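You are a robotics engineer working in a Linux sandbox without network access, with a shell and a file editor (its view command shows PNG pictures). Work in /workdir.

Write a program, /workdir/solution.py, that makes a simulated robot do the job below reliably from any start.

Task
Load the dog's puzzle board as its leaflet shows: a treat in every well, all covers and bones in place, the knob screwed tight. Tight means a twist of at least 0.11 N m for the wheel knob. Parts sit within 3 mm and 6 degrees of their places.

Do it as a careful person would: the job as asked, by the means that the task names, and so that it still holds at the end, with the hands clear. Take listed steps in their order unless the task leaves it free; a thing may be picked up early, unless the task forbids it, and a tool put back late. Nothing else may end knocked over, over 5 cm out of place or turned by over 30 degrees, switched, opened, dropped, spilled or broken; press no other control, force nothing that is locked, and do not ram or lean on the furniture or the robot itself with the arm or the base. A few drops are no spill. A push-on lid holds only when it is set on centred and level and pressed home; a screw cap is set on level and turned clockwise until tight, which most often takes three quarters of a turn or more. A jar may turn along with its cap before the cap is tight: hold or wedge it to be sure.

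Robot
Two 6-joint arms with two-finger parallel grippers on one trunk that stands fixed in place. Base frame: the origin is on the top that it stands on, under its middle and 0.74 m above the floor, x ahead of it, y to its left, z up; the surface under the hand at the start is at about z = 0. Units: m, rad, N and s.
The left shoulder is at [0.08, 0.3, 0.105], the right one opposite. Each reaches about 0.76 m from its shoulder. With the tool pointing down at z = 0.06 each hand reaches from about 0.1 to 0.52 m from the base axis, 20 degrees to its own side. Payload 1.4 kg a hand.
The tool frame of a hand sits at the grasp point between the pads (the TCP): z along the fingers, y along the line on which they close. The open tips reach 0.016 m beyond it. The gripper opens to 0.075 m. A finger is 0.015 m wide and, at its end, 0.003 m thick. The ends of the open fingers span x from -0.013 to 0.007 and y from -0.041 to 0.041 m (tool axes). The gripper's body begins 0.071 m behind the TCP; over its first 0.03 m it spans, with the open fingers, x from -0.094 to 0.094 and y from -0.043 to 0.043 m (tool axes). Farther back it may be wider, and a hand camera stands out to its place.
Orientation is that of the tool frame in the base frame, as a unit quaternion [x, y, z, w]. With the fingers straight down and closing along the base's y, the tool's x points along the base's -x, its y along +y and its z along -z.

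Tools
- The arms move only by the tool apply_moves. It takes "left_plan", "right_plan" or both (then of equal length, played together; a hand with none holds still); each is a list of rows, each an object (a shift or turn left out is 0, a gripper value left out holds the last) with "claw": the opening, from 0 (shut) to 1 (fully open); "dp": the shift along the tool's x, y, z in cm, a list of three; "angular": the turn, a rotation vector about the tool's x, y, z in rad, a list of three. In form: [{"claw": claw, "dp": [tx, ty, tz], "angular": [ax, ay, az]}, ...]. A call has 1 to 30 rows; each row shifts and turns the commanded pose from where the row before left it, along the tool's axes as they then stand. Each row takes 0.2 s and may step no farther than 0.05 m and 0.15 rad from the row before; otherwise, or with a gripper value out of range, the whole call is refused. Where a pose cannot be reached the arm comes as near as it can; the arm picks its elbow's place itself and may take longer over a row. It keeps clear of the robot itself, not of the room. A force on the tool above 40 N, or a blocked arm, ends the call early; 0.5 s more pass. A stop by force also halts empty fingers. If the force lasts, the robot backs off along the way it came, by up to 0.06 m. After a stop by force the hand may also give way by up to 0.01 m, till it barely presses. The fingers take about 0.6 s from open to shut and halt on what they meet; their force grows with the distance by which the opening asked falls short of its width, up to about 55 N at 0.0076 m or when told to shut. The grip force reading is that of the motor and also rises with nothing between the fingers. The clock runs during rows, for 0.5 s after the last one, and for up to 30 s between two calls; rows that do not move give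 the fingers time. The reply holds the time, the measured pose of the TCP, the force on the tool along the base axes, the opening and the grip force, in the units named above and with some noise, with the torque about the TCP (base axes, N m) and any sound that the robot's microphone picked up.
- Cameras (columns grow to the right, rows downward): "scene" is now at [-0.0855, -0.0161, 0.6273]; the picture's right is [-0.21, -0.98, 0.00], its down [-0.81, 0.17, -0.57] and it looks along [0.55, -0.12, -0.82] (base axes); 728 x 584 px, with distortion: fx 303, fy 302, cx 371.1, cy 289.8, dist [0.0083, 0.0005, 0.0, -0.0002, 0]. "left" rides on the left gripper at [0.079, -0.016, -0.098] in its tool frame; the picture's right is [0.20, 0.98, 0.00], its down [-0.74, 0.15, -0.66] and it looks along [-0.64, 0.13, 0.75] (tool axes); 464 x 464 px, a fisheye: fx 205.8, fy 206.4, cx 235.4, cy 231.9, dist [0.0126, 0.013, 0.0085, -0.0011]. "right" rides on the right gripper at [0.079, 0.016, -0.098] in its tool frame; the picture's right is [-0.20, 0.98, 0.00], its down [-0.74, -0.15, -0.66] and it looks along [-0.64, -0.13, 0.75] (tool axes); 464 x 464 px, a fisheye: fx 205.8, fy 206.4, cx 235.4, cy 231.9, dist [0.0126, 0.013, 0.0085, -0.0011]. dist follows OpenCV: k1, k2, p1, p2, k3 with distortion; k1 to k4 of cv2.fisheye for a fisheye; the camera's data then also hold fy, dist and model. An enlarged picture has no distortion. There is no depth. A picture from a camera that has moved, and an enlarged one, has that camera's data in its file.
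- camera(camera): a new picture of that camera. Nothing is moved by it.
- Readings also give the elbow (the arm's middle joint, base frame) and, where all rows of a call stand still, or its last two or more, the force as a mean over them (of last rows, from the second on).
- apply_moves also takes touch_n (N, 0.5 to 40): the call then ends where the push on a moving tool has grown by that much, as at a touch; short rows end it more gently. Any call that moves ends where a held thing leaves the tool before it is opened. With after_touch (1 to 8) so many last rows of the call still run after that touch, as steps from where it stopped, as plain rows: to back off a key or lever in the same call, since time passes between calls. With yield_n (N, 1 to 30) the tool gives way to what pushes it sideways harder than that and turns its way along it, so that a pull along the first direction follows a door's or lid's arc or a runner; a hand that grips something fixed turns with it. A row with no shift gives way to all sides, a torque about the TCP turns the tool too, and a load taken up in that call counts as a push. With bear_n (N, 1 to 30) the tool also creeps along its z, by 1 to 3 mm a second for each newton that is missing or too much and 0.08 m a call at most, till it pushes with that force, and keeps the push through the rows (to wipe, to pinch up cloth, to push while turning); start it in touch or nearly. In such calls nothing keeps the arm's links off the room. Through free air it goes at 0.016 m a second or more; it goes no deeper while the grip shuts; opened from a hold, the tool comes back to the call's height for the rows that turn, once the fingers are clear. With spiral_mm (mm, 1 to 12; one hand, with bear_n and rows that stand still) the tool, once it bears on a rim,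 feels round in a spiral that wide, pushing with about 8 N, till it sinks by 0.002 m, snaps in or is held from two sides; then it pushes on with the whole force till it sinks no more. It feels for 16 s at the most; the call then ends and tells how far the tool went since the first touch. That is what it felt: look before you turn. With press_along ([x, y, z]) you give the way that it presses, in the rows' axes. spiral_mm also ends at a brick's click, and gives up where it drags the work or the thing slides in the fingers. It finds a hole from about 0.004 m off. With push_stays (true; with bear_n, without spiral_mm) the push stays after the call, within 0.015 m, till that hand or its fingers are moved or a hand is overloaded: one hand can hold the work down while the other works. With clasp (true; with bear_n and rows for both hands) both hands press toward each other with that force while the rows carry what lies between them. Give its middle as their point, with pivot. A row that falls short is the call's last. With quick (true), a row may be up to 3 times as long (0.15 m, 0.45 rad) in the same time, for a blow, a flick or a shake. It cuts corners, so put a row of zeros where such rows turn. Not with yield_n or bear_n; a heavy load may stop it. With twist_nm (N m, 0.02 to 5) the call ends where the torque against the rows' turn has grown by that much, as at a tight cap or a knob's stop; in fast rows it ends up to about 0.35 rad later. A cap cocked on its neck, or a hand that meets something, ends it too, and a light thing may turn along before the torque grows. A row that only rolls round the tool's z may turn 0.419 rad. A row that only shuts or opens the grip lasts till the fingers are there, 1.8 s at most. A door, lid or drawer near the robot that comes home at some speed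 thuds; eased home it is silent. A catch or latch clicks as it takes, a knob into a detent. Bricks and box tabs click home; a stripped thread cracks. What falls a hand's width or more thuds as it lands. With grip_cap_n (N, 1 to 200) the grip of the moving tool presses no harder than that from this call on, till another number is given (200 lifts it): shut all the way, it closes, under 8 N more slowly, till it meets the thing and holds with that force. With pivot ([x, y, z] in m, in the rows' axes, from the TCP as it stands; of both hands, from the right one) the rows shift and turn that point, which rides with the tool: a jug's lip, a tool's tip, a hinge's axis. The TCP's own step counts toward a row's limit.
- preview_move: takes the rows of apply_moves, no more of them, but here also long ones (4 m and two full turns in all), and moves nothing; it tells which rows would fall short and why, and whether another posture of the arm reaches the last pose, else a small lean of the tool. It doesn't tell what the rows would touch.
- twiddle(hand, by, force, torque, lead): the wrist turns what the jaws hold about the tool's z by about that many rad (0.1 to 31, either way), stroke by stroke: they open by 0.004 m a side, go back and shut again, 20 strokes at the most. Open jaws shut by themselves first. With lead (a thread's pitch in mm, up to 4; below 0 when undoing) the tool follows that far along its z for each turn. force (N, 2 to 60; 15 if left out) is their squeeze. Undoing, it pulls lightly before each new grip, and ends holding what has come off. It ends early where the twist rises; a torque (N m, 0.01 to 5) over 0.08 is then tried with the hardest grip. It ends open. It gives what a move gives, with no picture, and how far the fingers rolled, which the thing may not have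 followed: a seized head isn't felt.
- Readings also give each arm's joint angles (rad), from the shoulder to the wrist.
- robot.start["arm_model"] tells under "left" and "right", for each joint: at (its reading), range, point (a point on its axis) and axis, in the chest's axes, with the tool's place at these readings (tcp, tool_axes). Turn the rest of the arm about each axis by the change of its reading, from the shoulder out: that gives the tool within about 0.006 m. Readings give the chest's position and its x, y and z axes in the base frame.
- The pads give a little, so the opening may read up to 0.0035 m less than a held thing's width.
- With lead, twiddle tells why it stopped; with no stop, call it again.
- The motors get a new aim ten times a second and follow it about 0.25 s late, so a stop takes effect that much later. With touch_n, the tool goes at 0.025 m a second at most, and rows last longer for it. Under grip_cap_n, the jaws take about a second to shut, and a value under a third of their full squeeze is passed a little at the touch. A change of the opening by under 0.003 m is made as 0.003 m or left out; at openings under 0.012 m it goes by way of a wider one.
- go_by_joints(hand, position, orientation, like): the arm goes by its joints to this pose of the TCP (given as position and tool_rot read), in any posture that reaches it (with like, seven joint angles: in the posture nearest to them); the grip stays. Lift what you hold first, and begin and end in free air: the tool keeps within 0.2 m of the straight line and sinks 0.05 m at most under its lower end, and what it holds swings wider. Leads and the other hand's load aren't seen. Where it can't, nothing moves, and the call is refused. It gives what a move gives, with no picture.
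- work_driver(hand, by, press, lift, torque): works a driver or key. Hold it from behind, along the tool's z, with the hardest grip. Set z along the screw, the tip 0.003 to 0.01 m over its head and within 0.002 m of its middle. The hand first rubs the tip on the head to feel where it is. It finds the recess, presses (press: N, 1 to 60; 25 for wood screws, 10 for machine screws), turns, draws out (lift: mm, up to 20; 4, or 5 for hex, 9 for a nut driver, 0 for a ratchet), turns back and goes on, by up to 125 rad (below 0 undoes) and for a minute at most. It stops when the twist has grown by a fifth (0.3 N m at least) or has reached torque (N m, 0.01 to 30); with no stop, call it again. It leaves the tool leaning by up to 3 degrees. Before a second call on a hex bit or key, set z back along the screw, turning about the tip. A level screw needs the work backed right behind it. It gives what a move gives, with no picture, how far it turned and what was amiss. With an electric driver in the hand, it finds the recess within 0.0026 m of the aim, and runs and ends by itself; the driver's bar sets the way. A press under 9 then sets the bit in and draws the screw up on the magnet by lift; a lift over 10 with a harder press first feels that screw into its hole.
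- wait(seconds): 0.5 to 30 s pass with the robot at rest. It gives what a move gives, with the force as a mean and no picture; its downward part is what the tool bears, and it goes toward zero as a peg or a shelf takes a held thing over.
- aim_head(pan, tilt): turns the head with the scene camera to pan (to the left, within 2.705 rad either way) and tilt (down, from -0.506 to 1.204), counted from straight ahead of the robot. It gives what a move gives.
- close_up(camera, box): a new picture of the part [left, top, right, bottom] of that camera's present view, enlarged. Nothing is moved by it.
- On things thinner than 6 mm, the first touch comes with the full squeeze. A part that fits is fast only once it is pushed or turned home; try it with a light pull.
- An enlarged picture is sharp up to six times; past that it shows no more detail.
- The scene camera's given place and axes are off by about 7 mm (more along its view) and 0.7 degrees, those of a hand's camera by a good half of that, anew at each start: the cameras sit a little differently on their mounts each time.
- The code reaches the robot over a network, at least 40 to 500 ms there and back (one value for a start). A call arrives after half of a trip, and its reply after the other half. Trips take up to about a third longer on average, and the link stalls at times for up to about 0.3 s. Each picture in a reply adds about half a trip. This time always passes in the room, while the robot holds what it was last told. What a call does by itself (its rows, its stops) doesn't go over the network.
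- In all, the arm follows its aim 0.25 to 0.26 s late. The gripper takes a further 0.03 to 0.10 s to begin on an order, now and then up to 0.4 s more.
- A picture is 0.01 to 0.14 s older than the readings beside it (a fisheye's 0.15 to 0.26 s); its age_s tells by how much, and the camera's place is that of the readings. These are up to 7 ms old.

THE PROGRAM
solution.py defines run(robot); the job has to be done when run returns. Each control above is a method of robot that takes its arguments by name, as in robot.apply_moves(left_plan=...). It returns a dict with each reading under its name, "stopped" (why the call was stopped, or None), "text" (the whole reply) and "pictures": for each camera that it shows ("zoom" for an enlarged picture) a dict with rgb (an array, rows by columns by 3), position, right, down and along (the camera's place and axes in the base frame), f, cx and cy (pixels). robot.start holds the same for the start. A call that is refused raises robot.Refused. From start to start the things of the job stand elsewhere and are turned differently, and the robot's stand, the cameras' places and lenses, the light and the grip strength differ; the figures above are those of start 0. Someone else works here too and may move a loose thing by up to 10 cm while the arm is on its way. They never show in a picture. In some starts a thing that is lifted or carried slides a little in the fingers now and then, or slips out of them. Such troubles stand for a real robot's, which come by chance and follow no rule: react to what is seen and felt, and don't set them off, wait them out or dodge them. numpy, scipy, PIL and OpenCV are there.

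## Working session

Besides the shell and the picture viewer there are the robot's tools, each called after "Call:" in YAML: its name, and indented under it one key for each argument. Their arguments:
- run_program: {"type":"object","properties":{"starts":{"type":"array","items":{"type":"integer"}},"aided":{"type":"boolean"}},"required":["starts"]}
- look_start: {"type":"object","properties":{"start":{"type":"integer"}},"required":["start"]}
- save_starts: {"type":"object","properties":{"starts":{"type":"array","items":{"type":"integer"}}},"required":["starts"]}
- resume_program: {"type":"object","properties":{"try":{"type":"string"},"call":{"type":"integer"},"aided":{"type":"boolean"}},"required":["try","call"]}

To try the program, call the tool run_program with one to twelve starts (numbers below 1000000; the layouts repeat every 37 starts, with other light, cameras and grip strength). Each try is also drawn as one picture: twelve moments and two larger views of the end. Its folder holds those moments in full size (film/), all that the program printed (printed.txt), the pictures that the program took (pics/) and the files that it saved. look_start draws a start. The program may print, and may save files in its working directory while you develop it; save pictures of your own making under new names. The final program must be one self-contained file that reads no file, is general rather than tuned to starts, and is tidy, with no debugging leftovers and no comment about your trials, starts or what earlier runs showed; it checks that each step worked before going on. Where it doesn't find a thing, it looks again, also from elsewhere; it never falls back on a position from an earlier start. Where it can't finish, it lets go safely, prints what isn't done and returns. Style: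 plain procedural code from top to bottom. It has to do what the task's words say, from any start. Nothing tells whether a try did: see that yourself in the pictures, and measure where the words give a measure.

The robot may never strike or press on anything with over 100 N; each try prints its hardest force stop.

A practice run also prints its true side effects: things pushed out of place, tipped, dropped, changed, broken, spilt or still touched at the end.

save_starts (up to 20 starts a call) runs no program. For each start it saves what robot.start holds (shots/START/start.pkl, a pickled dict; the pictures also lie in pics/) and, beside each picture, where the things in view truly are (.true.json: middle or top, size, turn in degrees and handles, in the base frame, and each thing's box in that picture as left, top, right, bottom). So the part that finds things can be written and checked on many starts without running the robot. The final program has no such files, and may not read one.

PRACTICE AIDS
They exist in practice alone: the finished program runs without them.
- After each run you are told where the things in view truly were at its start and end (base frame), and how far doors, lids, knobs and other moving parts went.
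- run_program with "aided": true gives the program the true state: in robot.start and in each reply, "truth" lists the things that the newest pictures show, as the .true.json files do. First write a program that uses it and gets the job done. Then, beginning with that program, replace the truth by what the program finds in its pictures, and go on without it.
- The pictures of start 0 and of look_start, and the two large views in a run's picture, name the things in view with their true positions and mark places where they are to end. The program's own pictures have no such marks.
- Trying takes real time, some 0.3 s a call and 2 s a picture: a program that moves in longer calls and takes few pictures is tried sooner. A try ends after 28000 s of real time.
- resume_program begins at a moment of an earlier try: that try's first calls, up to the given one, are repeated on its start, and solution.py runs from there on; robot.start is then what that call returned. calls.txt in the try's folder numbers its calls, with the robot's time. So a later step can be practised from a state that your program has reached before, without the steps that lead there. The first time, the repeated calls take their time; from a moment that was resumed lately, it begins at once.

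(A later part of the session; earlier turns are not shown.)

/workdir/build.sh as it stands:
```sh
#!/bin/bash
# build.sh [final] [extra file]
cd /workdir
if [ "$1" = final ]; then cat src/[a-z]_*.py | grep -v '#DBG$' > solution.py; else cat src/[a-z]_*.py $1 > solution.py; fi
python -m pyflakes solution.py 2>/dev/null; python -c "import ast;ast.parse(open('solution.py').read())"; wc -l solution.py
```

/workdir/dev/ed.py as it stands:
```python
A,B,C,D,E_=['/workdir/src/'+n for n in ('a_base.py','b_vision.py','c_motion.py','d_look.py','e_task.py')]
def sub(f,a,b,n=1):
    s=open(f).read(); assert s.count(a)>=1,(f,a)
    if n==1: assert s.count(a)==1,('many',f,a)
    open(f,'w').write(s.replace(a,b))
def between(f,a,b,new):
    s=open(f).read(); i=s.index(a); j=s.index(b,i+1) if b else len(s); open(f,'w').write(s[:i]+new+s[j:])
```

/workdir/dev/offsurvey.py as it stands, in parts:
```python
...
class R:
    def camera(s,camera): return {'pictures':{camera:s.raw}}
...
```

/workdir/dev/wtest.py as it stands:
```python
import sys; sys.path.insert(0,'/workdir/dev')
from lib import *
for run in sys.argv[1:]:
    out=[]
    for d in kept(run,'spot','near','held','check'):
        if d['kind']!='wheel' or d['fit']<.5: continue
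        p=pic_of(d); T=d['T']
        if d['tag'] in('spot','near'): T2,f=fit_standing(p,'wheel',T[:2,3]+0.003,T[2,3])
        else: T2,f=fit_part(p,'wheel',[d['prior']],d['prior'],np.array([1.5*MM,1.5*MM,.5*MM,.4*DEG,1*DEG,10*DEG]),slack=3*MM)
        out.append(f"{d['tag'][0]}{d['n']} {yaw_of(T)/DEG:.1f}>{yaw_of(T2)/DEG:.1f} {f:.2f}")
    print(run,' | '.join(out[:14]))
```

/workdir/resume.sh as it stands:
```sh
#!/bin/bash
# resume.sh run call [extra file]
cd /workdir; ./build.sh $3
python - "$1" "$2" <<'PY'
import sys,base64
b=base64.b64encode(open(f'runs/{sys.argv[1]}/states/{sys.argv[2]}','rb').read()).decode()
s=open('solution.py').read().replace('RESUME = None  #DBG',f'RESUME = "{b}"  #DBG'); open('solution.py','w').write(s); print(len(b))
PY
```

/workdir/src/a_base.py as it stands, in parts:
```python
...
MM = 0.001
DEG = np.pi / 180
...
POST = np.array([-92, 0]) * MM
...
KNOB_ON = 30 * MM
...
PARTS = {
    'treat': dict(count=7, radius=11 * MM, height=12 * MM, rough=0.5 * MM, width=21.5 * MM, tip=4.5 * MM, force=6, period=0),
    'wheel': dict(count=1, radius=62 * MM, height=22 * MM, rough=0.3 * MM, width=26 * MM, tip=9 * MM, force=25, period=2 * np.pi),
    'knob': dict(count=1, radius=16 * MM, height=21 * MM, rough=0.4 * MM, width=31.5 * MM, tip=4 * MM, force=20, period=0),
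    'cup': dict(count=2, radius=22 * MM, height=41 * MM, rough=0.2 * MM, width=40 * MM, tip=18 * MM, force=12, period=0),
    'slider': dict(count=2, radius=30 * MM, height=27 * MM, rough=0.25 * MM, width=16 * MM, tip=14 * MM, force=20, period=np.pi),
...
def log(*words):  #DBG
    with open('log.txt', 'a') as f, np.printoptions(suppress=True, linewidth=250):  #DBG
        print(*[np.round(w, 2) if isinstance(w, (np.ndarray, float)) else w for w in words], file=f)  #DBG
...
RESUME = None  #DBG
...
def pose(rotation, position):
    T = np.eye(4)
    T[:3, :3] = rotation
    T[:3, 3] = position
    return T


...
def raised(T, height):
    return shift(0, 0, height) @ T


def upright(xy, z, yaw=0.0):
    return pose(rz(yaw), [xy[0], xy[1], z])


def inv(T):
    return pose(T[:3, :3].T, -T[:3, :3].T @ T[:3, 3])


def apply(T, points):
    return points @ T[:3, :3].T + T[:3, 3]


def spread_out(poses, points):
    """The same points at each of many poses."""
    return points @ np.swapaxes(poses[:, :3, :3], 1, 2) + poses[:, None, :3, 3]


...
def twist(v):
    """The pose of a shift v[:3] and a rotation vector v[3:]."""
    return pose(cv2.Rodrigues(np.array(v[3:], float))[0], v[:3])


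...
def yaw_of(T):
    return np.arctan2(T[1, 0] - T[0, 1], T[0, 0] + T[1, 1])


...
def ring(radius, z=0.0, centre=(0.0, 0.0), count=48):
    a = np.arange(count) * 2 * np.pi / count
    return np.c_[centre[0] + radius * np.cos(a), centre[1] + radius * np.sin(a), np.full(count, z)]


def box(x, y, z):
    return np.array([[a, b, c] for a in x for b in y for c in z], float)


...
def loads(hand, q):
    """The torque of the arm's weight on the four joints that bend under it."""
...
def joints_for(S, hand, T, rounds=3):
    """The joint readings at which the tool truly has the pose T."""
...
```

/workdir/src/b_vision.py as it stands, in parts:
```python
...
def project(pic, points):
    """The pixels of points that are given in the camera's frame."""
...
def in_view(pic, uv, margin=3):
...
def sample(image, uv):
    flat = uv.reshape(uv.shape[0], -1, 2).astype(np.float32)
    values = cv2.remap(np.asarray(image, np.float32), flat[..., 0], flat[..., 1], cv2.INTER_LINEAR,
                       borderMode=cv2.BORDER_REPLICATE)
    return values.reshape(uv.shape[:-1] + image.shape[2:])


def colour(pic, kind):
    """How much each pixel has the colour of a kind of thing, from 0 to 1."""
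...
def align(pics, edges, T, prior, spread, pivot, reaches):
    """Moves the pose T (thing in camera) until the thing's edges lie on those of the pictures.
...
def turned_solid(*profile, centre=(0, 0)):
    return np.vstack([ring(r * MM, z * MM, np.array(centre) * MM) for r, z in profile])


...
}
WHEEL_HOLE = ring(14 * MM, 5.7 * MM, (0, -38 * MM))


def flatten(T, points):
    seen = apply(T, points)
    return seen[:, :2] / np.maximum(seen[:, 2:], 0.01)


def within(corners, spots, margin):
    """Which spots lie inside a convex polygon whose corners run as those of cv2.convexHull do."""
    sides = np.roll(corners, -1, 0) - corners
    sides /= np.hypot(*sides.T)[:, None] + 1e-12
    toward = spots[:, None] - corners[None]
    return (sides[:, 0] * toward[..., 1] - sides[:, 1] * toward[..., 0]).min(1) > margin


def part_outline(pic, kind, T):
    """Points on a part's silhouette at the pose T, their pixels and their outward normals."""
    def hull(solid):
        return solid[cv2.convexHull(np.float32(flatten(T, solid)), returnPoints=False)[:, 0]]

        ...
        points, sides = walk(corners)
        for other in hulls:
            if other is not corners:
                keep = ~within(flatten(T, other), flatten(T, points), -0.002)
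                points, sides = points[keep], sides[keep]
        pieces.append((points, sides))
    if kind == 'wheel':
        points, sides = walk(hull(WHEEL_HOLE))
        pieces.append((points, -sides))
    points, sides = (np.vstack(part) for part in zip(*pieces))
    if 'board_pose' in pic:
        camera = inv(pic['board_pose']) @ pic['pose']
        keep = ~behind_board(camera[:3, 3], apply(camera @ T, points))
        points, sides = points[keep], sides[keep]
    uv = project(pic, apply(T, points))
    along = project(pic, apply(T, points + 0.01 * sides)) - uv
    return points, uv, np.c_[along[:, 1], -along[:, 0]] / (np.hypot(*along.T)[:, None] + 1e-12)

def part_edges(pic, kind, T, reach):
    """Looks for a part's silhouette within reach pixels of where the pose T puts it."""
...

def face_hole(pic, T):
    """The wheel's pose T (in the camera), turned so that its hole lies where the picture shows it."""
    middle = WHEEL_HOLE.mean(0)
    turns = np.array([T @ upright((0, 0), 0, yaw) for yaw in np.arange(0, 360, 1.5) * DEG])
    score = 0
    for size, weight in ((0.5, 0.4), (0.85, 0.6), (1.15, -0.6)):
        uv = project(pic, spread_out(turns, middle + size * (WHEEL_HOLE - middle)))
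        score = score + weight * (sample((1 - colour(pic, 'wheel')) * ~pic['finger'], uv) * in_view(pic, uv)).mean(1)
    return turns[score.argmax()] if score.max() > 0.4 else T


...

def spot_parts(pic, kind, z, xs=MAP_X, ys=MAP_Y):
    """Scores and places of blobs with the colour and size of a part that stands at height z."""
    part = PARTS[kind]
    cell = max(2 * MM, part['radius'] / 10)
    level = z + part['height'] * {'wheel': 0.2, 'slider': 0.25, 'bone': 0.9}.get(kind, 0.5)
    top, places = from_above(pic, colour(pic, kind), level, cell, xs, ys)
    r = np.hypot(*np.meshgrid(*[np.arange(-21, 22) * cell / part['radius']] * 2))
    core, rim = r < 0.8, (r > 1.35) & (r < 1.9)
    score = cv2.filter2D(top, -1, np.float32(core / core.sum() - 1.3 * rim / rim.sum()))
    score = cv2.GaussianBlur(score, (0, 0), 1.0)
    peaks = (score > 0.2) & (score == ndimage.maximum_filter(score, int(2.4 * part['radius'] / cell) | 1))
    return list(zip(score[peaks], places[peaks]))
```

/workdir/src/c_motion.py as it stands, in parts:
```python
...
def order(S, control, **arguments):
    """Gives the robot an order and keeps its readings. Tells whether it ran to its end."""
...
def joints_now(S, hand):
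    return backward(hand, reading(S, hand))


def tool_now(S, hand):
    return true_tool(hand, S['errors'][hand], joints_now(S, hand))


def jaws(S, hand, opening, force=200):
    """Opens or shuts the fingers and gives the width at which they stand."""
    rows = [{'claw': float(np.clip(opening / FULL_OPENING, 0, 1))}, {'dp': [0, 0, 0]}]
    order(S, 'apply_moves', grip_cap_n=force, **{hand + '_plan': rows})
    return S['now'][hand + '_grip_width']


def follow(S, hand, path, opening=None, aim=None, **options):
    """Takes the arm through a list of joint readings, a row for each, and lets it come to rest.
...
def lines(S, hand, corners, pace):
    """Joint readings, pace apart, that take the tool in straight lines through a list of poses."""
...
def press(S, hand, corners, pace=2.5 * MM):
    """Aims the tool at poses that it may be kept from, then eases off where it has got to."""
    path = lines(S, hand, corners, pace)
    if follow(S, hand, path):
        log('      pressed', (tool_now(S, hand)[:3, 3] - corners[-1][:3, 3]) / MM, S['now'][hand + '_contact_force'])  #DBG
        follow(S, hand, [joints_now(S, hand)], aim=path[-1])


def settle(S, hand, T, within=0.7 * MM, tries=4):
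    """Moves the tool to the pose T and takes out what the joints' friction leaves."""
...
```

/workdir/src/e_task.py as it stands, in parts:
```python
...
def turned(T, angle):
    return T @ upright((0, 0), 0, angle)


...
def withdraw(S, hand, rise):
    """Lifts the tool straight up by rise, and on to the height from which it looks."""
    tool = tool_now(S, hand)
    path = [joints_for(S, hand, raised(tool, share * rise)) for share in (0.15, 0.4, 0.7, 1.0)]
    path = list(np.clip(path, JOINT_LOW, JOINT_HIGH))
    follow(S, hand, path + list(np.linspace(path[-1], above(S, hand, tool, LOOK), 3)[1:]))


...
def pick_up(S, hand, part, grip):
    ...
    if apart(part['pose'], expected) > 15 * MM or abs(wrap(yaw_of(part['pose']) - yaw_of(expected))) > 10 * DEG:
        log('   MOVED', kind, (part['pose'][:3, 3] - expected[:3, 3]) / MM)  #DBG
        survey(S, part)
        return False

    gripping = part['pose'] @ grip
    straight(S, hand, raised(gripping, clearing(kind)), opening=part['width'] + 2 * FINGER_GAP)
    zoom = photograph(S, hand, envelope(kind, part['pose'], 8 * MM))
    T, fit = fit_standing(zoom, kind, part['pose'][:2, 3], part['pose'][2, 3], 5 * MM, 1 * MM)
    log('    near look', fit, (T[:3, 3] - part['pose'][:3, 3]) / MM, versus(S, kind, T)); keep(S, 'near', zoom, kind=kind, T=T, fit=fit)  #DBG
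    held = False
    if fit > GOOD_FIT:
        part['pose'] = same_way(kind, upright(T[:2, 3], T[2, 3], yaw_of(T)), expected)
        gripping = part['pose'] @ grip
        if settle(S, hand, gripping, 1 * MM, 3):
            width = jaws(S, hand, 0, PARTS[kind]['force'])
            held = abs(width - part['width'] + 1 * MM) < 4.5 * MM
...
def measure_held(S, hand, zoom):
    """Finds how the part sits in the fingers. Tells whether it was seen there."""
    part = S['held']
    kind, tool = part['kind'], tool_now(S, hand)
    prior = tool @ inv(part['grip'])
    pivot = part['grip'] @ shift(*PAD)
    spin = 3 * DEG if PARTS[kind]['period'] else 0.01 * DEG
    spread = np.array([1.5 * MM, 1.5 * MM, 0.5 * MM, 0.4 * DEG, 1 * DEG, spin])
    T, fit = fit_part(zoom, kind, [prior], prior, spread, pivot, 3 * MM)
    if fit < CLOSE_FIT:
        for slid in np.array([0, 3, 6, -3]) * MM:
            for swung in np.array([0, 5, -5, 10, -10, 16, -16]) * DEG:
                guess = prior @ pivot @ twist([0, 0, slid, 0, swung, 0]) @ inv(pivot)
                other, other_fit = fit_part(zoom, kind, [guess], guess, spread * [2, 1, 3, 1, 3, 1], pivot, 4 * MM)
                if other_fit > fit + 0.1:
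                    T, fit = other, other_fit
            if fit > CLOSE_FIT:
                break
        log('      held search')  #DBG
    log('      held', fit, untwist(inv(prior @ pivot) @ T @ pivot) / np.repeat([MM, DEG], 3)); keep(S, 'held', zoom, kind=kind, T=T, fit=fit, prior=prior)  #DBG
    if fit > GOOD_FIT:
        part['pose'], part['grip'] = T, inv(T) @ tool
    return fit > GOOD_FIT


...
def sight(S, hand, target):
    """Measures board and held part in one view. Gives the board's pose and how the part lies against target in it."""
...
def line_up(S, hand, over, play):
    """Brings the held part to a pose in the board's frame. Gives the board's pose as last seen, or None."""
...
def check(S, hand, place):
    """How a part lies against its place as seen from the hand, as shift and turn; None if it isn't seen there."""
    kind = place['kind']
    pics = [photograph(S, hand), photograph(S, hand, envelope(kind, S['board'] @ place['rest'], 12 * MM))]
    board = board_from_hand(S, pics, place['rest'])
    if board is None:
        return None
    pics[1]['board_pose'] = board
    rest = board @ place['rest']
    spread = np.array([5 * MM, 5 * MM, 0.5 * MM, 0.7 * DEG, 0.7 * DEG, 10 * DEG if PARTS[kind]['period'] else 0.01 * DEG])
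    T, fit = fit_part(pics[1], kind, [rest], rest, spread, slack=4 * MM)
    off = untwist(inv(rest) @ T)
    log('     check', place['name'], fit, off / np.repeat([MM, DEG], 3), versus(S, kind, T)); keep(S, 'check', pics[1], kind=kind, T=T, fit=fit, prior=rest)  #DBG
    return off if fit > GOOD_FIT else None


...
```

View /workdir/pics/show.png

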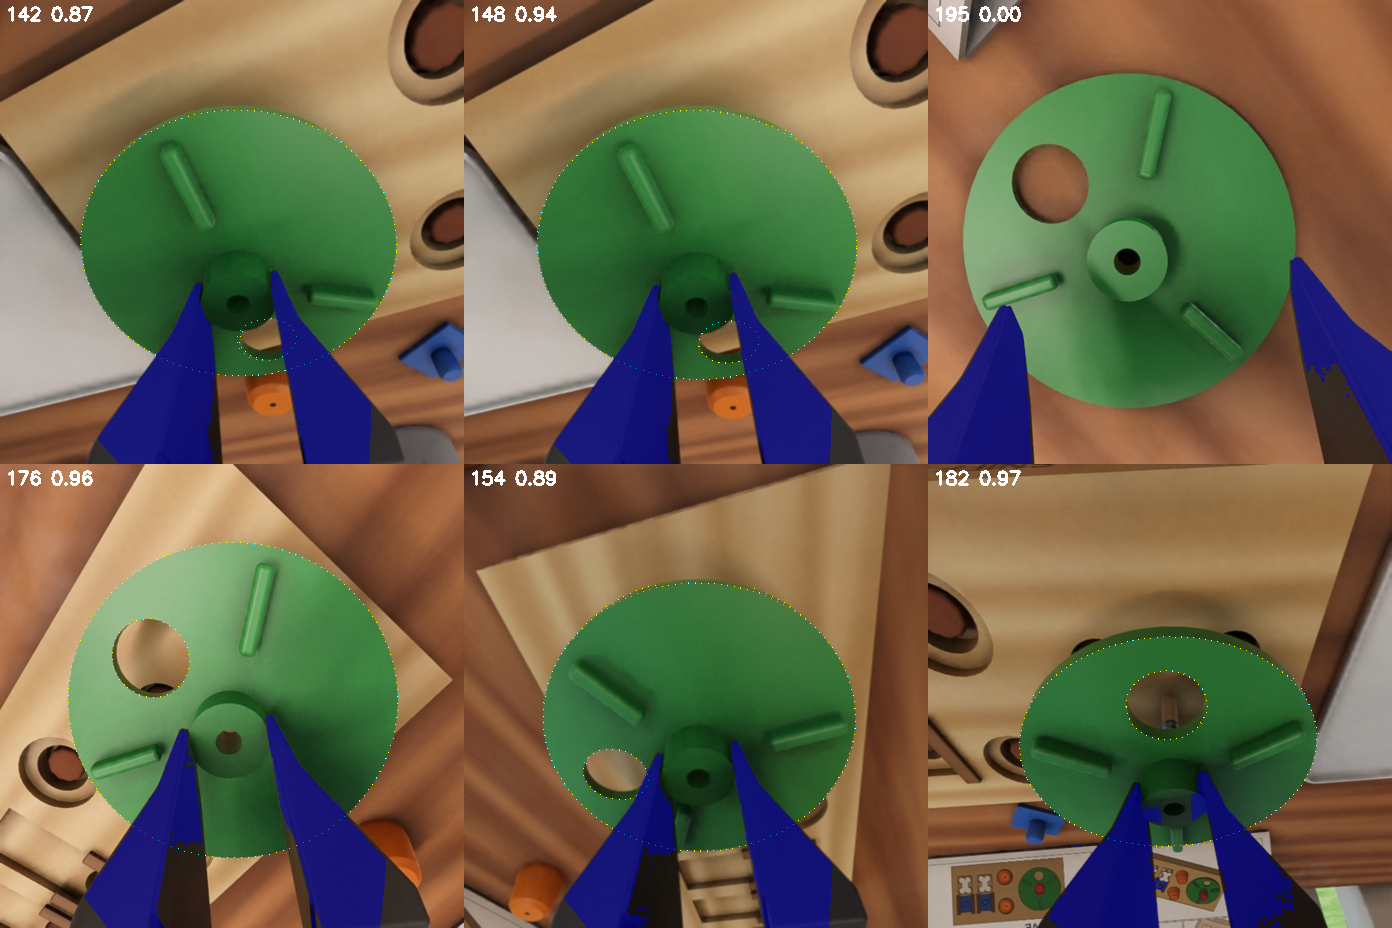

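```bash
cd /workdir && python - <<'E'
import sys; sys.path.insert(0,'dev')
from ed import *
sub(B,"WHEEL_HOLE = ring(14 * MM, 5.7 * MM, (0, -38 * MM))","WHEEL_HOLE = ring(14 * MM, 5.7 * MM, (0, -38 * MM))\nWHEEL_HUB = turned_solid((14, 6), (14, 23))")
sub(B,"""        pieces.append((points, -sides))
""","""        keep = ~within(flatten(T, hull(WHEEL_HUB)), flatten(T, points), -0.002)
        pieces.append((points[keep], -sides[keep]))
""")
between(B,"def face_hole(","def spot_parts(",'''def hole_turn(pic, T):
    """The turn that brings the hole of the wheel at T (in the camera) to where the picture shows it."""
    middle = WHEEL_HOLE.mean(0)
    turns = np.array([upright((0, 0), 0, yaw) for yaw in np.arange(0, 360, 1.5) * DEG])
    score = 0
    for size, weight in ((0.5, 0.4), (0.85, 0.6), (1.15, -0.6)):
        uv = project(pic, spread_out(T @ turns, middle + size * (WHEEL_HOLE - middle)))
        score = score + weight * (sample((1 - colour(pic, 'wheel')) * ~pic['finger'], uv) * in_view(pic, uv)).mean(1)
    return turns[score.argmax() if score.max() > max(0.35, score[0] + 0.08) else 0]


def fit_part(pic, kind, guesses, spread, pivot=np.eye(4), slack=6 * MM):
    """A part's pose in the base frame and the share of its outline that fits.

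    Of the guessed poses, each shifted in the picture by up to slack, the best is refined."""
    guesses = [inv(pic['pose']) @ guess for guess in guesses]
    per_m = pic['f'] / np.linalg.norm(guesses[0][:3, 3])
    step = max(1.0, min(slack, PARTS[kind]['radius']) / 8 * per_m)
    steps = np.arange(-slack * per_m, slack * per_m + 1e-6, step)
    shifts = box(steps, steps, [0])[:, :2]
    own = cv2.GaussianBlur(colour(pic, kind), (0, 0), 0.6 * step)
    free = cv2.erode(np.float32(~pic['finger']), np.ones((5, 5)))
    best, T, prior = -np.inf, guesses[0], guesses[0]
    for guess in guesses:
        points, uv, normals = part_outline(pic, kind, guess)
        if len(points) < 8:
            continue
        inner, outer = (uv[None, ::2] + shifts[:, None] + side * 1.5 * step * normals[::2] for side in (-1, 1))
        scores = ((sample(own, inner) - sample(own, outer)) * sample(free, outer) * in_view(pic, outer)).mean(1)
        if scores.max() > best:
            du, dv = shifts[scores.argmax()] / pic['f']
            best, prior = scores.max(), guess
            T = pose(guess[:3, :3], apply(twist([0, 0, 0, -dv, du, 0]), guess[:3, 3]))

    def edges(pic, T, reach):
        return part_edges(pic, kind, T, reach)

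    reaches = [max(2.0, k * step) for k in (3, 2, 1.3)] + [1.6 + 1.5 * PARTS[kind]['rough'] * per_m] * 2
    T, fitting, wanted = align([pic], edges, T, prior, spread, pivot, reaches)
    if kind == 'wheel':
        turn = hole_turn(pic, T)
        T, fitting, wanted = align([pic], edges, T @ turn, prior @ turn, spread, inv(turn) @ pivot, reaches[2:])
    whole = len(part_outline(pic, kind, T)[0])
    return pic['pose'] @ T, fitting / max(wanted, 0.4 * whole, 20)


def fit_standing(pic, kind, xy, z, yaws=None, slack=8 * MM, z_spread=1.5 * MM):
    """The pose of a part that stands upright near xy on a surface at height z, and how well it fits."""
    period = PARTS[kind]['period']
    yaws = np.arange(0, period or 0.1, 12 * DEG) if yaws is None else yaws
    spread = np.array([0.03, 0.03, z_spread, 0.3 * DEG, 0.3 * DEG, 15 * DEG if period else 1e-3])
    T, fit = fit_part(pic, kind, [upright(xy, z, yaw) for yaw in yaws], spread, slack=slack)
    if period:
        T, fit = fit_part(pic, kind, [upright(T[:2, 3], z, yaw_of(T))], spread, slack=2 * MM)
    return T, fit


''')
sub(E_,"part['pose'][2, 3], 5 * MM, 1 * MM)","part['pose'][2, 3], [yaw_of(part['pose'])], 5 * MM, 1 * MM)")
sub(E_,"[prior], prior, spread","[prior], spread")
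sub(E_,"[guess], guess, spread","[guess], spread")
sub(E_,"[rest], rest, spread","[rest], spread")
sub(A,"height=21 * MM, rough=0.4 * MM, width=31.5 * MM","height=21 * MM, rough=0.5 * MM, width=31 * MM")
sub('dev/wtest.py',"[d['prior']],d['prior'],","[d['prior']],")
E
python dev/wtest.py 012_start0 012_start1 012_start2 012_start11 009_start11; for r in 0 1 2; do grep -n "overpost\|^knob" -A1 runs/012_start$r/log.txt | cut -c1-150; done; python - <<'E'
import re
print(open('/workdir/runs/012_start1/calls.txt').read()[-1500:])
E
```

```text
012_start0 s11 -97.3>-97.3 0.99 | s56 -95.6>-95.6 0.99 | s121 -95.6>-95.6 0.99 | s153 70.0>-95.5 0.99 | s166 -95.7>-95.7 1.00 | s179 -95.6>-95.6 0.99 | n180 -95.5>-95.5 0.99 | h182 -88.4>-88.4 0.96 | h184 -88.3>-88.3 0.98 | h186 -88.3>-88.3 0.98 | h188 -88.5>-88.5 0.98 | h190 -88.0>-88.0 0.97 | h192 -88.5>-88.5 0.99 | h194 -88.5>-88.5 0.99
012_start1 s11 98.9>98.7 0.98 | s55 98.6>98.5 0.99 | s135 98.6>98.6 1.00 | n136 98.5>98.5 1.00 | h138 -89.7>-89.7 0.95 | h140 -89.1>-89.2 0.96 | h142 -89.6>-89.7 0.96 | h144 -89.5>-89.7 0.95 | h146 -90.0>-90.1 0.96 | h148 -89.3>-89.4 0.97 | h150 -89.3>-89.4 0.99 | c152 -89.6>-89.6 1.00
012_start2 s11 -90.3>-90.3 0.99 | s55 -87.9>-87.9 0.99 | s75 -87.9>-87.9 0.99 | s151 -87.7>-87.7 1.00 | n152 -93.6>-88.0 0.99 | h154 73.6>79.6 0.90 | h156 74.4>80.4 0.93 | h158 74.2>80.3 0.91 | h160 74.3>80.7 0.94 | h162 74.9>80.7 0.93 | h164 74.2>80.0 0.92 | h166 74.1>80.3 0.97 | c168 76.3>80.3 0.99
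012_start11 s11 -173.9>-174.0 0.99 | s55 -173.3>-173.3 0.99 | s135 25.3>-173.5 0.99 | s147 -173.1>-173.1 1.00 | s159 23.4>-173.5 0.99 | s171 -173.1>-173.1 1.00 | s183 -0.2>-173.4 0.98 | s195 -173.1>-173.1 1.00 | s208 13.0>-173.5 0.99 | s220 -173.3>-173.3 0.99
009_start11 s11 -176.3>-174.0 0.99 | s55 -171.6>-173.2 0.99 | s147 60.6>-173.3 0.99 | s160 -173.3>-173.3 1.00 | s173 -172.8>-173.2 1.00 | n174 -171.2>-173.1 0.99 | h176 -95.2>-97.4 0.96 | h178 -95.1>-97.3 0.98 | h180 -95.1>-97.3 0.96 | h182 -95.2>-97.3 0.96 | h184 -94.8>-97.0 0.97 | h186 -95.1>-97.3 0.97 | h188 -95.2>-97.3 0.96 | h190 -95.6>-97.8 0.96
399:knob time 504.8 call 360
400-  plan left 0.3 tilt 0.0 from [ 129.57 -133.99    0.62] via False
--
424:overpost time 538.0 call 379
425-UNFINISHED stage
345:knob time 405.7 call 322
346-  plan right 4.75 tilt 8.0 from [ 478.64 -228.7    -3.29] via False
--
399:overpost time 447.2 call 363
400-UNFINISHED stage
357:knob time 472.4 call 334
358-  plan right 0.93 tilt 8.0 from [503.29 -58.97  -2.12] via False
--
381:overpost time 495.8 call 352
382-UNFINISHED stage
 s apply_moves
299 385.3 s apply_moves
300 386.5 s apply_moves
301 386.6 s camera
302 386.7 s close_up
303 387.9 s apply_moves
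304 389.2 s apply_moves
305 390.3 s apply_moves
306 391.5 s apply_moves
307 391.5 s camera
308 391.6 s close_up
309 392.9 s apply_moves
310 394.0 s apply_moves
311 395.2 s apply_moves
312 396.4 s apply_moves
313 396.4 s camera
314 396.5 s close_up
315 400.9 s apply_moves
316 402.1 s apply_moves
317 402.1 s camera
318 402.3 s close_up
319 403.5 s apply_moves
320 405.7 s apply_moves
321 405.7 s camera
322 405.8 s close_up
323 410.1 s apply_moves
324 410.2 s camera
325 410.3 s close_up
326 411.9 s apply_moves
327 412.0 s close_up
328 413.6 s apply_moves
329 415.7 s apply_moves
330 417.9 s apply_moves
331 421.1 s apply_moves
332 421.1 s camera
333 421.2 s close_up
334 422.7 s apply_moves
335 423.8 s apply_moves
336 425.0 s apply_moves
337 426.1 s apply_moves
338 426.2 s camera
339 426.3 s close_up
340 427.9 s apply_moves
341 429.1 s apply_moves
342 430.2 s apply_moves
343 431.4 s apply_moves
344 431.4 s camera
345 431.6 s close_up
346 433.2 s apply_moves
347 434.4 s apply_moves
348 435.5 s apply_moves
349 436.7 s apply_moves
350 436.7 s camera
351 436.8 s close_up
352 438.5 s apply_moves
353 439.7 s apply_moves
354 440.8 s apply_moves
355 442.0 s apply_moves
356 442.0 s camera
357 442.1 s close_up
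358 443.7 s apply_moves
359 444.9 s apply_moves
360 446.1 s apply_moves
361 447.2 s apply_moves
362 447.3 s camera
363 447.4 s close_up
364 454.1 s apply_moves
```

```bash
cd /workdir && cat > dev/exp7.py <<'E'

def truth(S, hand, tag):
    r = S['robot'].camera(camera=hand)
    out = []
    for t in r.get('truth', []):
        if t['name'].endswith(('knob', 'wheel', 'board')):
            out.append(f"{t['name'][-5:]} {np.round(np.array(t['centre']) * 1000, 1).tolist()} z{t.get('foot_top_z')} yaw {t['yaw']} " + str({k: v for k, v in t.items() if k not in ('name', 'centre', 'yaw', 'foot_top_z', 'box', 'size')}))
    log(tag, 'F', S['now'][hand + '_contact_force'], 'M', S['now'][hand + '_moment'], 'w', S['now'][hand + '_grip_width'], 'q6', joints_now(S, hand)[5], 'z', tool_now(S, hand)[2, 3] / MM, '\n     ', ' | '.join(out))

def run(robot):
    import zlib, base64
    S = dict(robot=robot); S.update(pickle.loads(zlib.decompress(base64.b64decode(RESUME))))
    hand = S['out']; part = S['held']
    log(robot.start['text'][:600])
    truth(S, hand, 'begin')
    target = turned(upright(POST, KNOB_ON), yaw_of(inv(S['board']) @ part['pose']))
    for depth in (0, 4, 8):
        press(S, hand, [raised(S['board'] @ target, -depth * MM) @ part['grip']])
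        sight(S, hand, target)
        truth(S, hand, f'pressed {depth}')
    for k in range(6):
        order(S, 'twiddle', hand=hand, by=2.0, lead=1.25, force=15, torque=0.2)
        log(S['now']['text'].split('time_s')[0] if k else S['now']['text'], S['now']['time_s'])
        truth(S, hand, f'twiddle {k}')
    S['held'] = None
    withdraw(S, hand, 25 * MM)
    truth(S, hand, 'end')
E
./resume.sh 012_start0 379 dev/exp7.py
```

```text
1796 solution.py
92168
```

Call:
resume_program:
  try: "012_start0"
  call: 379
  aided: true

```text
start 0: the program ran to its end; ended at 956 s after 30 calls; force stops 0; side effects: dp wheel is still touched; picture: runs/013_start0/film.png
truly, at the start (base frame, m): puzzle board middle [0.36, -0.04, 0.033], turned -90.0 degrees; dog treat middle [0.381, 0.206, 0.01], turned -89.0 degrees; dog treat middle [0.428, 0.235, 0.01], turned -66.0 degrees; dog treat middle [0.427, 0.29, 0.01], turned -43.0 degrees; dog treat middle [0.379, 0.316, 0.01], turned -20.0 degrees; dog treat middle [0.332, 0.288, 0.01], turned 3.0 degrees; dog treat middle [0.333, 0.233, 0.01], turned 26.0 degrees; dog treat middle [0.38, 0.261, 0.01], turned 49.0 degrees; puzzle wheel middle [0.487, -0.388, 0.011], turned -97.0 degrees; hiding cup middle [0.445, -0.269, 0.021], turned 136.0 degrees; hiding cup middle [0.508, 0.014, 0.021], turned -22.0 degrees; puzzle slider middle [0.34, -0.298, 0.014], turned 112.0 degrees; locking bone middle [0.224, -0.284, 0.011], turned -40.0 degrees; puzzle slider middle [0.516, -0.09, 0.014], turned -35.0 degrees; locking bone middle [0.332, -0.423, 0.011], turned 83.0 degrees; wheel knob middle [0.127, -0.138, 0.011], turned -36.0 degrees
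truly, at the end (base frame, m): puzzle board middle [0.361, -0.033, 0.033], turned -89.0 degrees; dog treat middle [0.318, -0.043, 0.018], turned -64.0 degrees; dog treat middle [0.388, -0.098, 0.018], turned -133.0 degrees; dog treat middle [0.39, -0.155, 0.018], turned -109.0 degrees; dog treat middle [0.404, -0.035, 0.018], turned -150.0 degrees; dog treat middle [0.34, 0.026, 0.025], turned 23.0 degrees; dog treat middle [0.335, 0.093, 0.025], turned 58.0 degrees; puzzle wheel middle [0.359, 0.06, 0.086], turned -134.0 degrees; hiding cup middle [0.445, -0.269, 0.021], turned 136.0 degrees; hiding cup middle [0.508, 0.014, 0.021], turned -22.0 degrees; puzzle slider middle [0.34, -0.298, 0.014], turned 112.0 degrees; locking bone middle [0.224, -0.284, 0.011], turned -40.0 degrees; puzzle slider middle [0.516, -0.09, 0.014], turned -35.0 degrees; locking bone middle [0.332, -0.423, 0.011], turned 83.0 degrees; wheel knob middle [0.315, 0.13, 0.049], turned -127.0 degrees; treat tray middle [0.38, 0.261, 0.005], turned -89.0 degrees
```

```bash
cd /workdir && cut -c1-420 runs/013_start0/log.txt | grep -v "      board\|      held" | head -90
```

```text
5.89 times; it has an f, cx and cy of its own
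begin F [1.1, -0.2, -0.4] M [-0.02, -0.02, -0.03] w 0.03 q6 0.77 z 89.21 
      pressed [-0.32 -0.22  1.23] [0.0, -1.0, 0.7]
        [ held 205 ]
     miss [-0.97  0.22  2.91  0.28 -0.53 -0.01]
pressed 0 F [1.5, -0.3, -1.5] M [-0.02, 0.0, -0.04] w 0.03 q6 0.77 z 83.31 
      pressed [0.67 0.17 6.53] [-1.3, 1.2, 0.0]
        [ held 207 ]
     miss [-0.13  1.38  5.15  0.47 -0.88  0.04]
pressed 4 F [-1.9, 0.7, -0.8] M [0.0, 0.02, -0.02] w 0.03 q6 0.77 z 84.78 
      pressed [ 0.74 -1.36  7.91] [-0.4, 0.2, 2.9]
        [ held 209 ]
     miss [ 1.29  0.63  0.17  0.78 -0.94  0.22]
pressed 8 F [1.0, -0.9, 1.0] M [-0.04, 0.21, -0.01] w 0.03 q6 0.76 z 79.73 
time_s: 612.8
left_position: [0.358, 0.0458, 0.0768]
left_tool_rot: [0.99, 0.141, 0.014, 0.019]
left_contact_force: [-0.7, 1.5, -0.3]
left_mean force: [-0.18, 0.76, -0.54]
left_moment: [-0.05, -0.01, 0.01]
left_grip_width: 0.0745
left_gripper_force: 0.1
left_joint angles: [0.806, 0.342, 0.0, 1.621, 1.131, 1.571, -2.053]
left_elbow: [0.1349, 0.222, 0.3541]
right_position: [0.2765, -0.2983, 0.4755]
right_tool_rot: [0.0, 0.753, -0.003, 0.658]
right_contact_force: [-0.2, 0.2, -0.3]
right_mean force: [-0.18, 0.16, -0.23]
right_moment: [-0.02, -0.01, -0.04]
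right_grip_width: 0.032
right_gripper_force: 0.1
right_joint angles: [0.04, -0.588, 0.0, 1.283, 1.011, 1.614, 0.002]
right_elbow: [-0.0659, -0.305, 0.325]
chest position: [-0.0, -0.0, 0.105]
chest axes: [[1.0, 0.0, 0.0], [0.0, 1.0, 0.0], [0.0, 0.0, 1.0]]
head pan, tilt: [0.0, 1.002]
fingers rolled: 0.908
strokes: 3 612.8
twiddle 0 F [-0.7, 1.5, -0.3] M [-0.05, -0.01, 0.01] w 0.07 q6 2.05 z 71.23 
 687.2
twiddle 1 F [0.3, -0.6, 0.8] M [-0.08, 0.05, -0.02] w 0.08 q6 2.05 z 61.07 
 761.6
twiddle 2 F [1.3, -2.0, 0.9] M [0.07, 0.09, 0.05] w 0.07 q6 2.05 z 59.35 
 830.3
twiddle 3 F [1.6, -1.4, 0.4] M [0.02, 0.07, 0.0] w 0.07 q6 2.06 z 60.07 
 899.0
twiddle 4 F [-0.9, 0.4, 0.6] M [0.11, -0.01, 0.07] w 0.07 q6 2.05 z 56.23 
   STOPPED twiddle 952.9 the grip shut on nothing
 952.9
twiddle 5 F [0.1, -1.7, 2.0] M [0.03, 0.03, 0.04] w 0.01 q6 2.05 z 53.85 
end F [0.0, -0.5, -0.1] M [0.03, 0.03, -0.02] w 0.01 q6 2.03 z 91.1 
```

View /workdir/runs/013_start0/film.png

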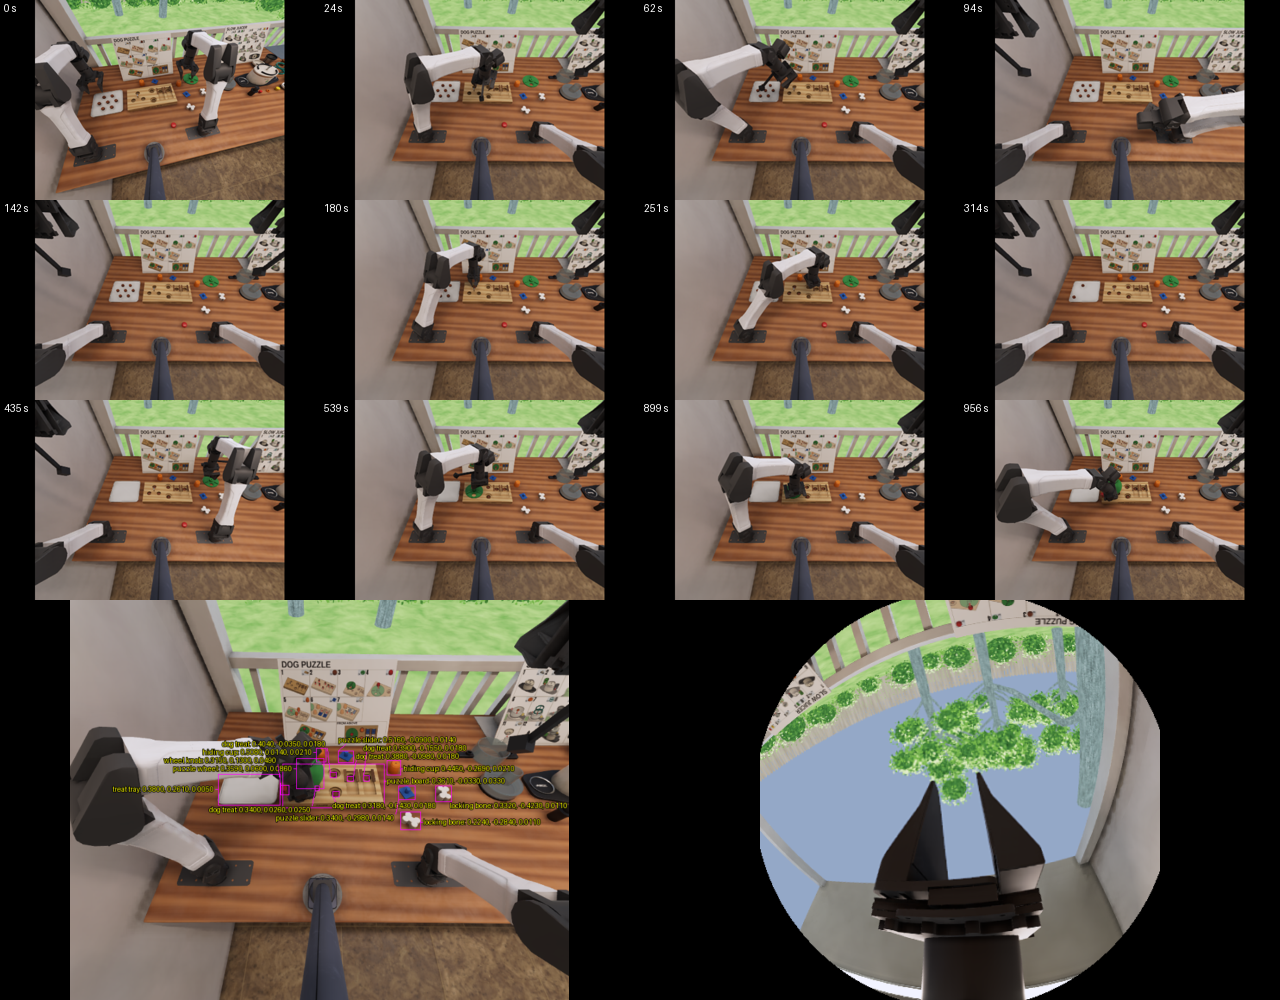

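```bash
cd /workdir && ls runs/013_start0/pics | grep png | tr '\n' ' '; tail -32 runs/013_start0/calls.txt | tr '\n' ';'; python - <<'E'
import glob,cv2,numpy as np
fs=sorted(glob.glob('runs/013_start0/pics/*_left.png'))[-14:]
ims=[]
for f in fs[:12]:
    im=cv2.imread(f)[100:340,110:350]; im=cv2.resize(im,(400,400),interpolation=cv2.INTER_CUBIC); cv2.putText(im,f[-12:],(5,20),0,.6,(255,255,255),2); ims.append(im)
while len(ims)%4: ims.append(ims[-1]*0)
cv2.imwrite('pics/show.png',np.vstack([np.hstack(ims[k:k+4]) for k in range(0,len(ims),4)]))
E
```

```text
423_zoom.png 424_left.png 428_left.png 429_zoom.png 430_left.png 433_left.png 434_zoom.png 435_left.png 438_left.png 439_zoom.png 440_left.png 443_left.png 446_left.png 449_left.png 452_left.png 455_left.png 458_left.png 460_left.png 378 538.2 s camera;379 538.5 s close_up;380 538.8 s camera;381 540.6 s apply_moves;382 542.0 s apply_moves;383 542.1 s camera;384 542.5 s close_up;385 543.2 s camera;386 545.0 s apply_moves;387 546.3 s apply_moves;388 546.5 s camera;389 546.8 s close_up;390 547.6 s camera;391 550.0 s apply_moves;392 551.3 s apply_moves;393 551.5 s camera;394 551.8 s close_up;395 552.6 s camera;396 612.8 s twiddle;397 613.0 s camera;398 687.2 s twiddle;399 687.4 s camera;400 761.6 s twiddle;401 761.8 s camera;402 830.3 s twiddle;403 830.5 s camera;404 899.0 s twiddle;405 899.2 s camera;406 952.9 s twiddle;407 953.1 s camera;408 955.9 s apply_moves;409 956.1 s camera;
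```

View /workdir/pics/show.png

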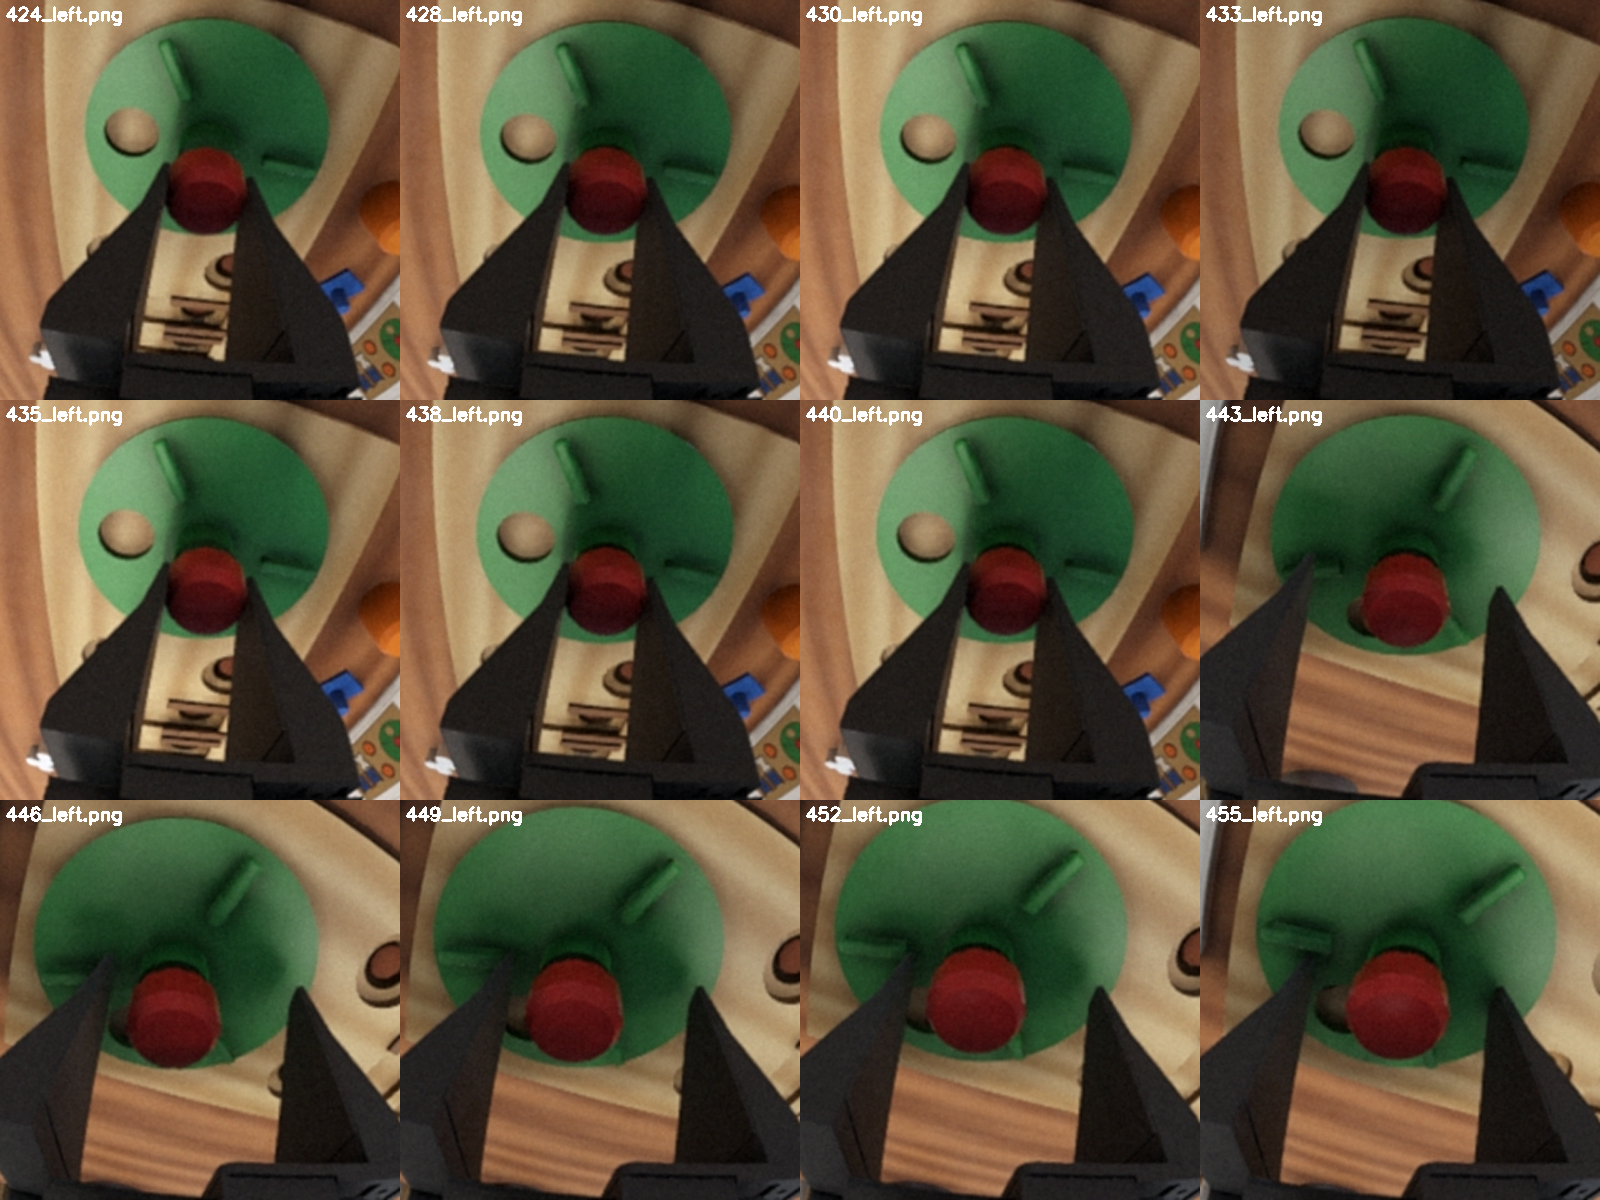

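```bash
cd /workdir && cat > dev/exp7.py <<'E'

def truth(S, hand, tag):
    out = []
    for t in S['now'].get('truth', []):
        if t['name'].endswith(('knob', 'wheel', 'board')):
            out.append(f"{t['name'][-5:]} {np.round(np.array(t['centre']) * 1000, 1).tolist()} {t['yaw']}")
    T = tool_now(S, hand)
    log(tag, 'F', S['now'][hand + '_contact_force'], 'Mz', S['now'][hand + '_moment'][2], 'w', S['now'][hand + '_grip_width'], 'q6', joints_now(S, hand)[5], 'z', T[2, 3] / MM, 'yaw', np.arctan2(T[1, 0], T[0, 0]) / DEG, ' | '.join(out))

def run(robot):
    import zlib, base64
    S = dict(robot=robot); S.update(pickle.loads(zlib.decompress(base64.b64decode(RESUME))))
    hand = S['out']; part = S['held']
    target = turned(upright(POST, KNOB_ON), yaw_of(inv(S['board']) @ part['pose']))
    line_up(S, hand, raised(target, 7 * MM), 0.5 * MM)
    log([t for t in S['now']['truth'] if t['name'].endswith('knob')])
    for depth in (4, 8, 12):
        press(S, hand, [raised(S['board'] @ target, -depth * MM) @ part['grip']])
        sight(S, hand, target)
        truth(S, hand, f'pressed {depth}')
    for stroke in range(7):
        here = inv(S['board']) @ tool_now(S, hand) @ inv(part['grip'])
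        z = here[2, 3]
        aim = None
        for k in range(1, 5):
            T = S['board'] @ turned(upright(POST, z - 3 * MM, yaw_of(target)), -k * 18 * DEG) @ part['grip']
            path = [joints_for(S, hand, T)]
            follow(S, hand, path, aim=aim); aim = path[-1]
            truth(S, hand, f'  turn {stroke} {k}')
        follow(S, hand, [joints_now(S, hand)], aim=aim)
        z = (inv(S['board']) @ tool_now(S, hand) @ inv(part['grip']))[2, 3]
        jaws(S, hand, 42 * MM)
        follow(S, hand, lines(S, hand, [S['board'] @ turned(upright(POST, z, yaw_of(target)), -k * 18 * DEG) @ part['grip'] for k in (3, 2, 1, 0)], 10 * MM))
        settle(S, hand, S['board'] @ upright(POST, z, yaw_of(target)) @ part['grip'], 1 * MM)
        jaws(S, hand, 0, 20)
        truth(S, hand, f'regrip {stroke}')
    jaws(S, hand, 42 * MM)
    S['held'] = None
    withdraw(S, hand, 25 * MM)
    truth(S, hand, 'end')
E
./resume.sh 012_start0 379 dev/exp7.py
```

```text
1809 solution.py
92168
```

Call:
resume_program:
  try: "012_start0"
  call: 379
  aided: true

```text
start 0: the program ran to its end; ended at 687 s after 85 calls; force stops 0; side effects: none; picture: runs/014_start0/film.png
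truly, at the start (base frame, m): puzzle board middle [0.36, -0.04, 0.033], turned -90.0 degrees; dog treat middle [0.381, 0.206, 0.01], turned -89.0 degrees; dog treat middle [0.428, 0.235, 0.01], turned -66.0 degrees; dog treat middle [0.427, 0.29, 0.01], turned -43.0 degrees; dog treat middle [0.379, 0.316, 0.01], turned -20.0 degrees; dog treat middle [0.332, 0.288, 0.01], turned 3.0 degrees; dog treat middle [0.333, 0.233, 0.01], turned 26.0 degrees; dog treat middle [0.38, 0.261, 0.01], turned 49.0 degrees; puzzle wheel middle [0.487, -0.388, 0.011], turned -97.0 degrees; hiding cup middle [0.445, -0.269, 0.021], turned 136.0 degrees; hiding cup middle [0.508, 0.014, 0.021], turned -22.0 degrees; puzzle slider middle [0.34, -0.298, 0.014], turned 112.0 degrees; locking bone middle [0.224, -0.284, 0.011], turned -40.0 degrees; puzzle slider middle [0.516, -0.09, 0.014], turned -35.0 degrees; locking bone middle [0.332, -0.423, 0.011], turned 83.0 degrees; wheel knob middle [0.127, -0.138, 0.011], turned -36.0 degrees
truly, at the end (base frame, m): puzzle board middle [0.36, -0.04, 0.033], turned -90.0 degrees; dog treat middle [0.316, -0.049, 0.018], turned -64.0 degrees; dog treat middle [0.385, -0.107, 0.018], turned -131.0 degrees; dog treat middle [0.386, -0.164, 0.018], turned -107.0 degrees; dog treat middle [0.403, -0.047, 0.018], turned -155.0 degrees; puzzle wheel middle [0.36, 0.052, 0.044], turned -90.0 degrees; hiding cup middle [0.445, -0.269, 0.021], turned 136.0 degrees; hiding cup middle [0.508, 0.014, 0.021], turned -22.0 degrees; puzzle slider middle [0.34, -0.298, 0.014], turned 112.0 degrees; locking bone middle [0.224, -0.284, 0.011], turned -40.0 degrees; puzzle slider middle [0.516, -0.09, 0.014], turned -35.0 degrees; locking bone middle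 [0.332, -0.423, 0.011], turned 83.0 degrees; wheel knob middle [0.36, 0.052, 0.072], turned 99.0 degrees; treat tray middle [0.38, 0.261, 0.005], turned -89.0 degrees; puzzle leaflet middle [0.669, -0.049, 0.133], turned -88.0 degrees
```

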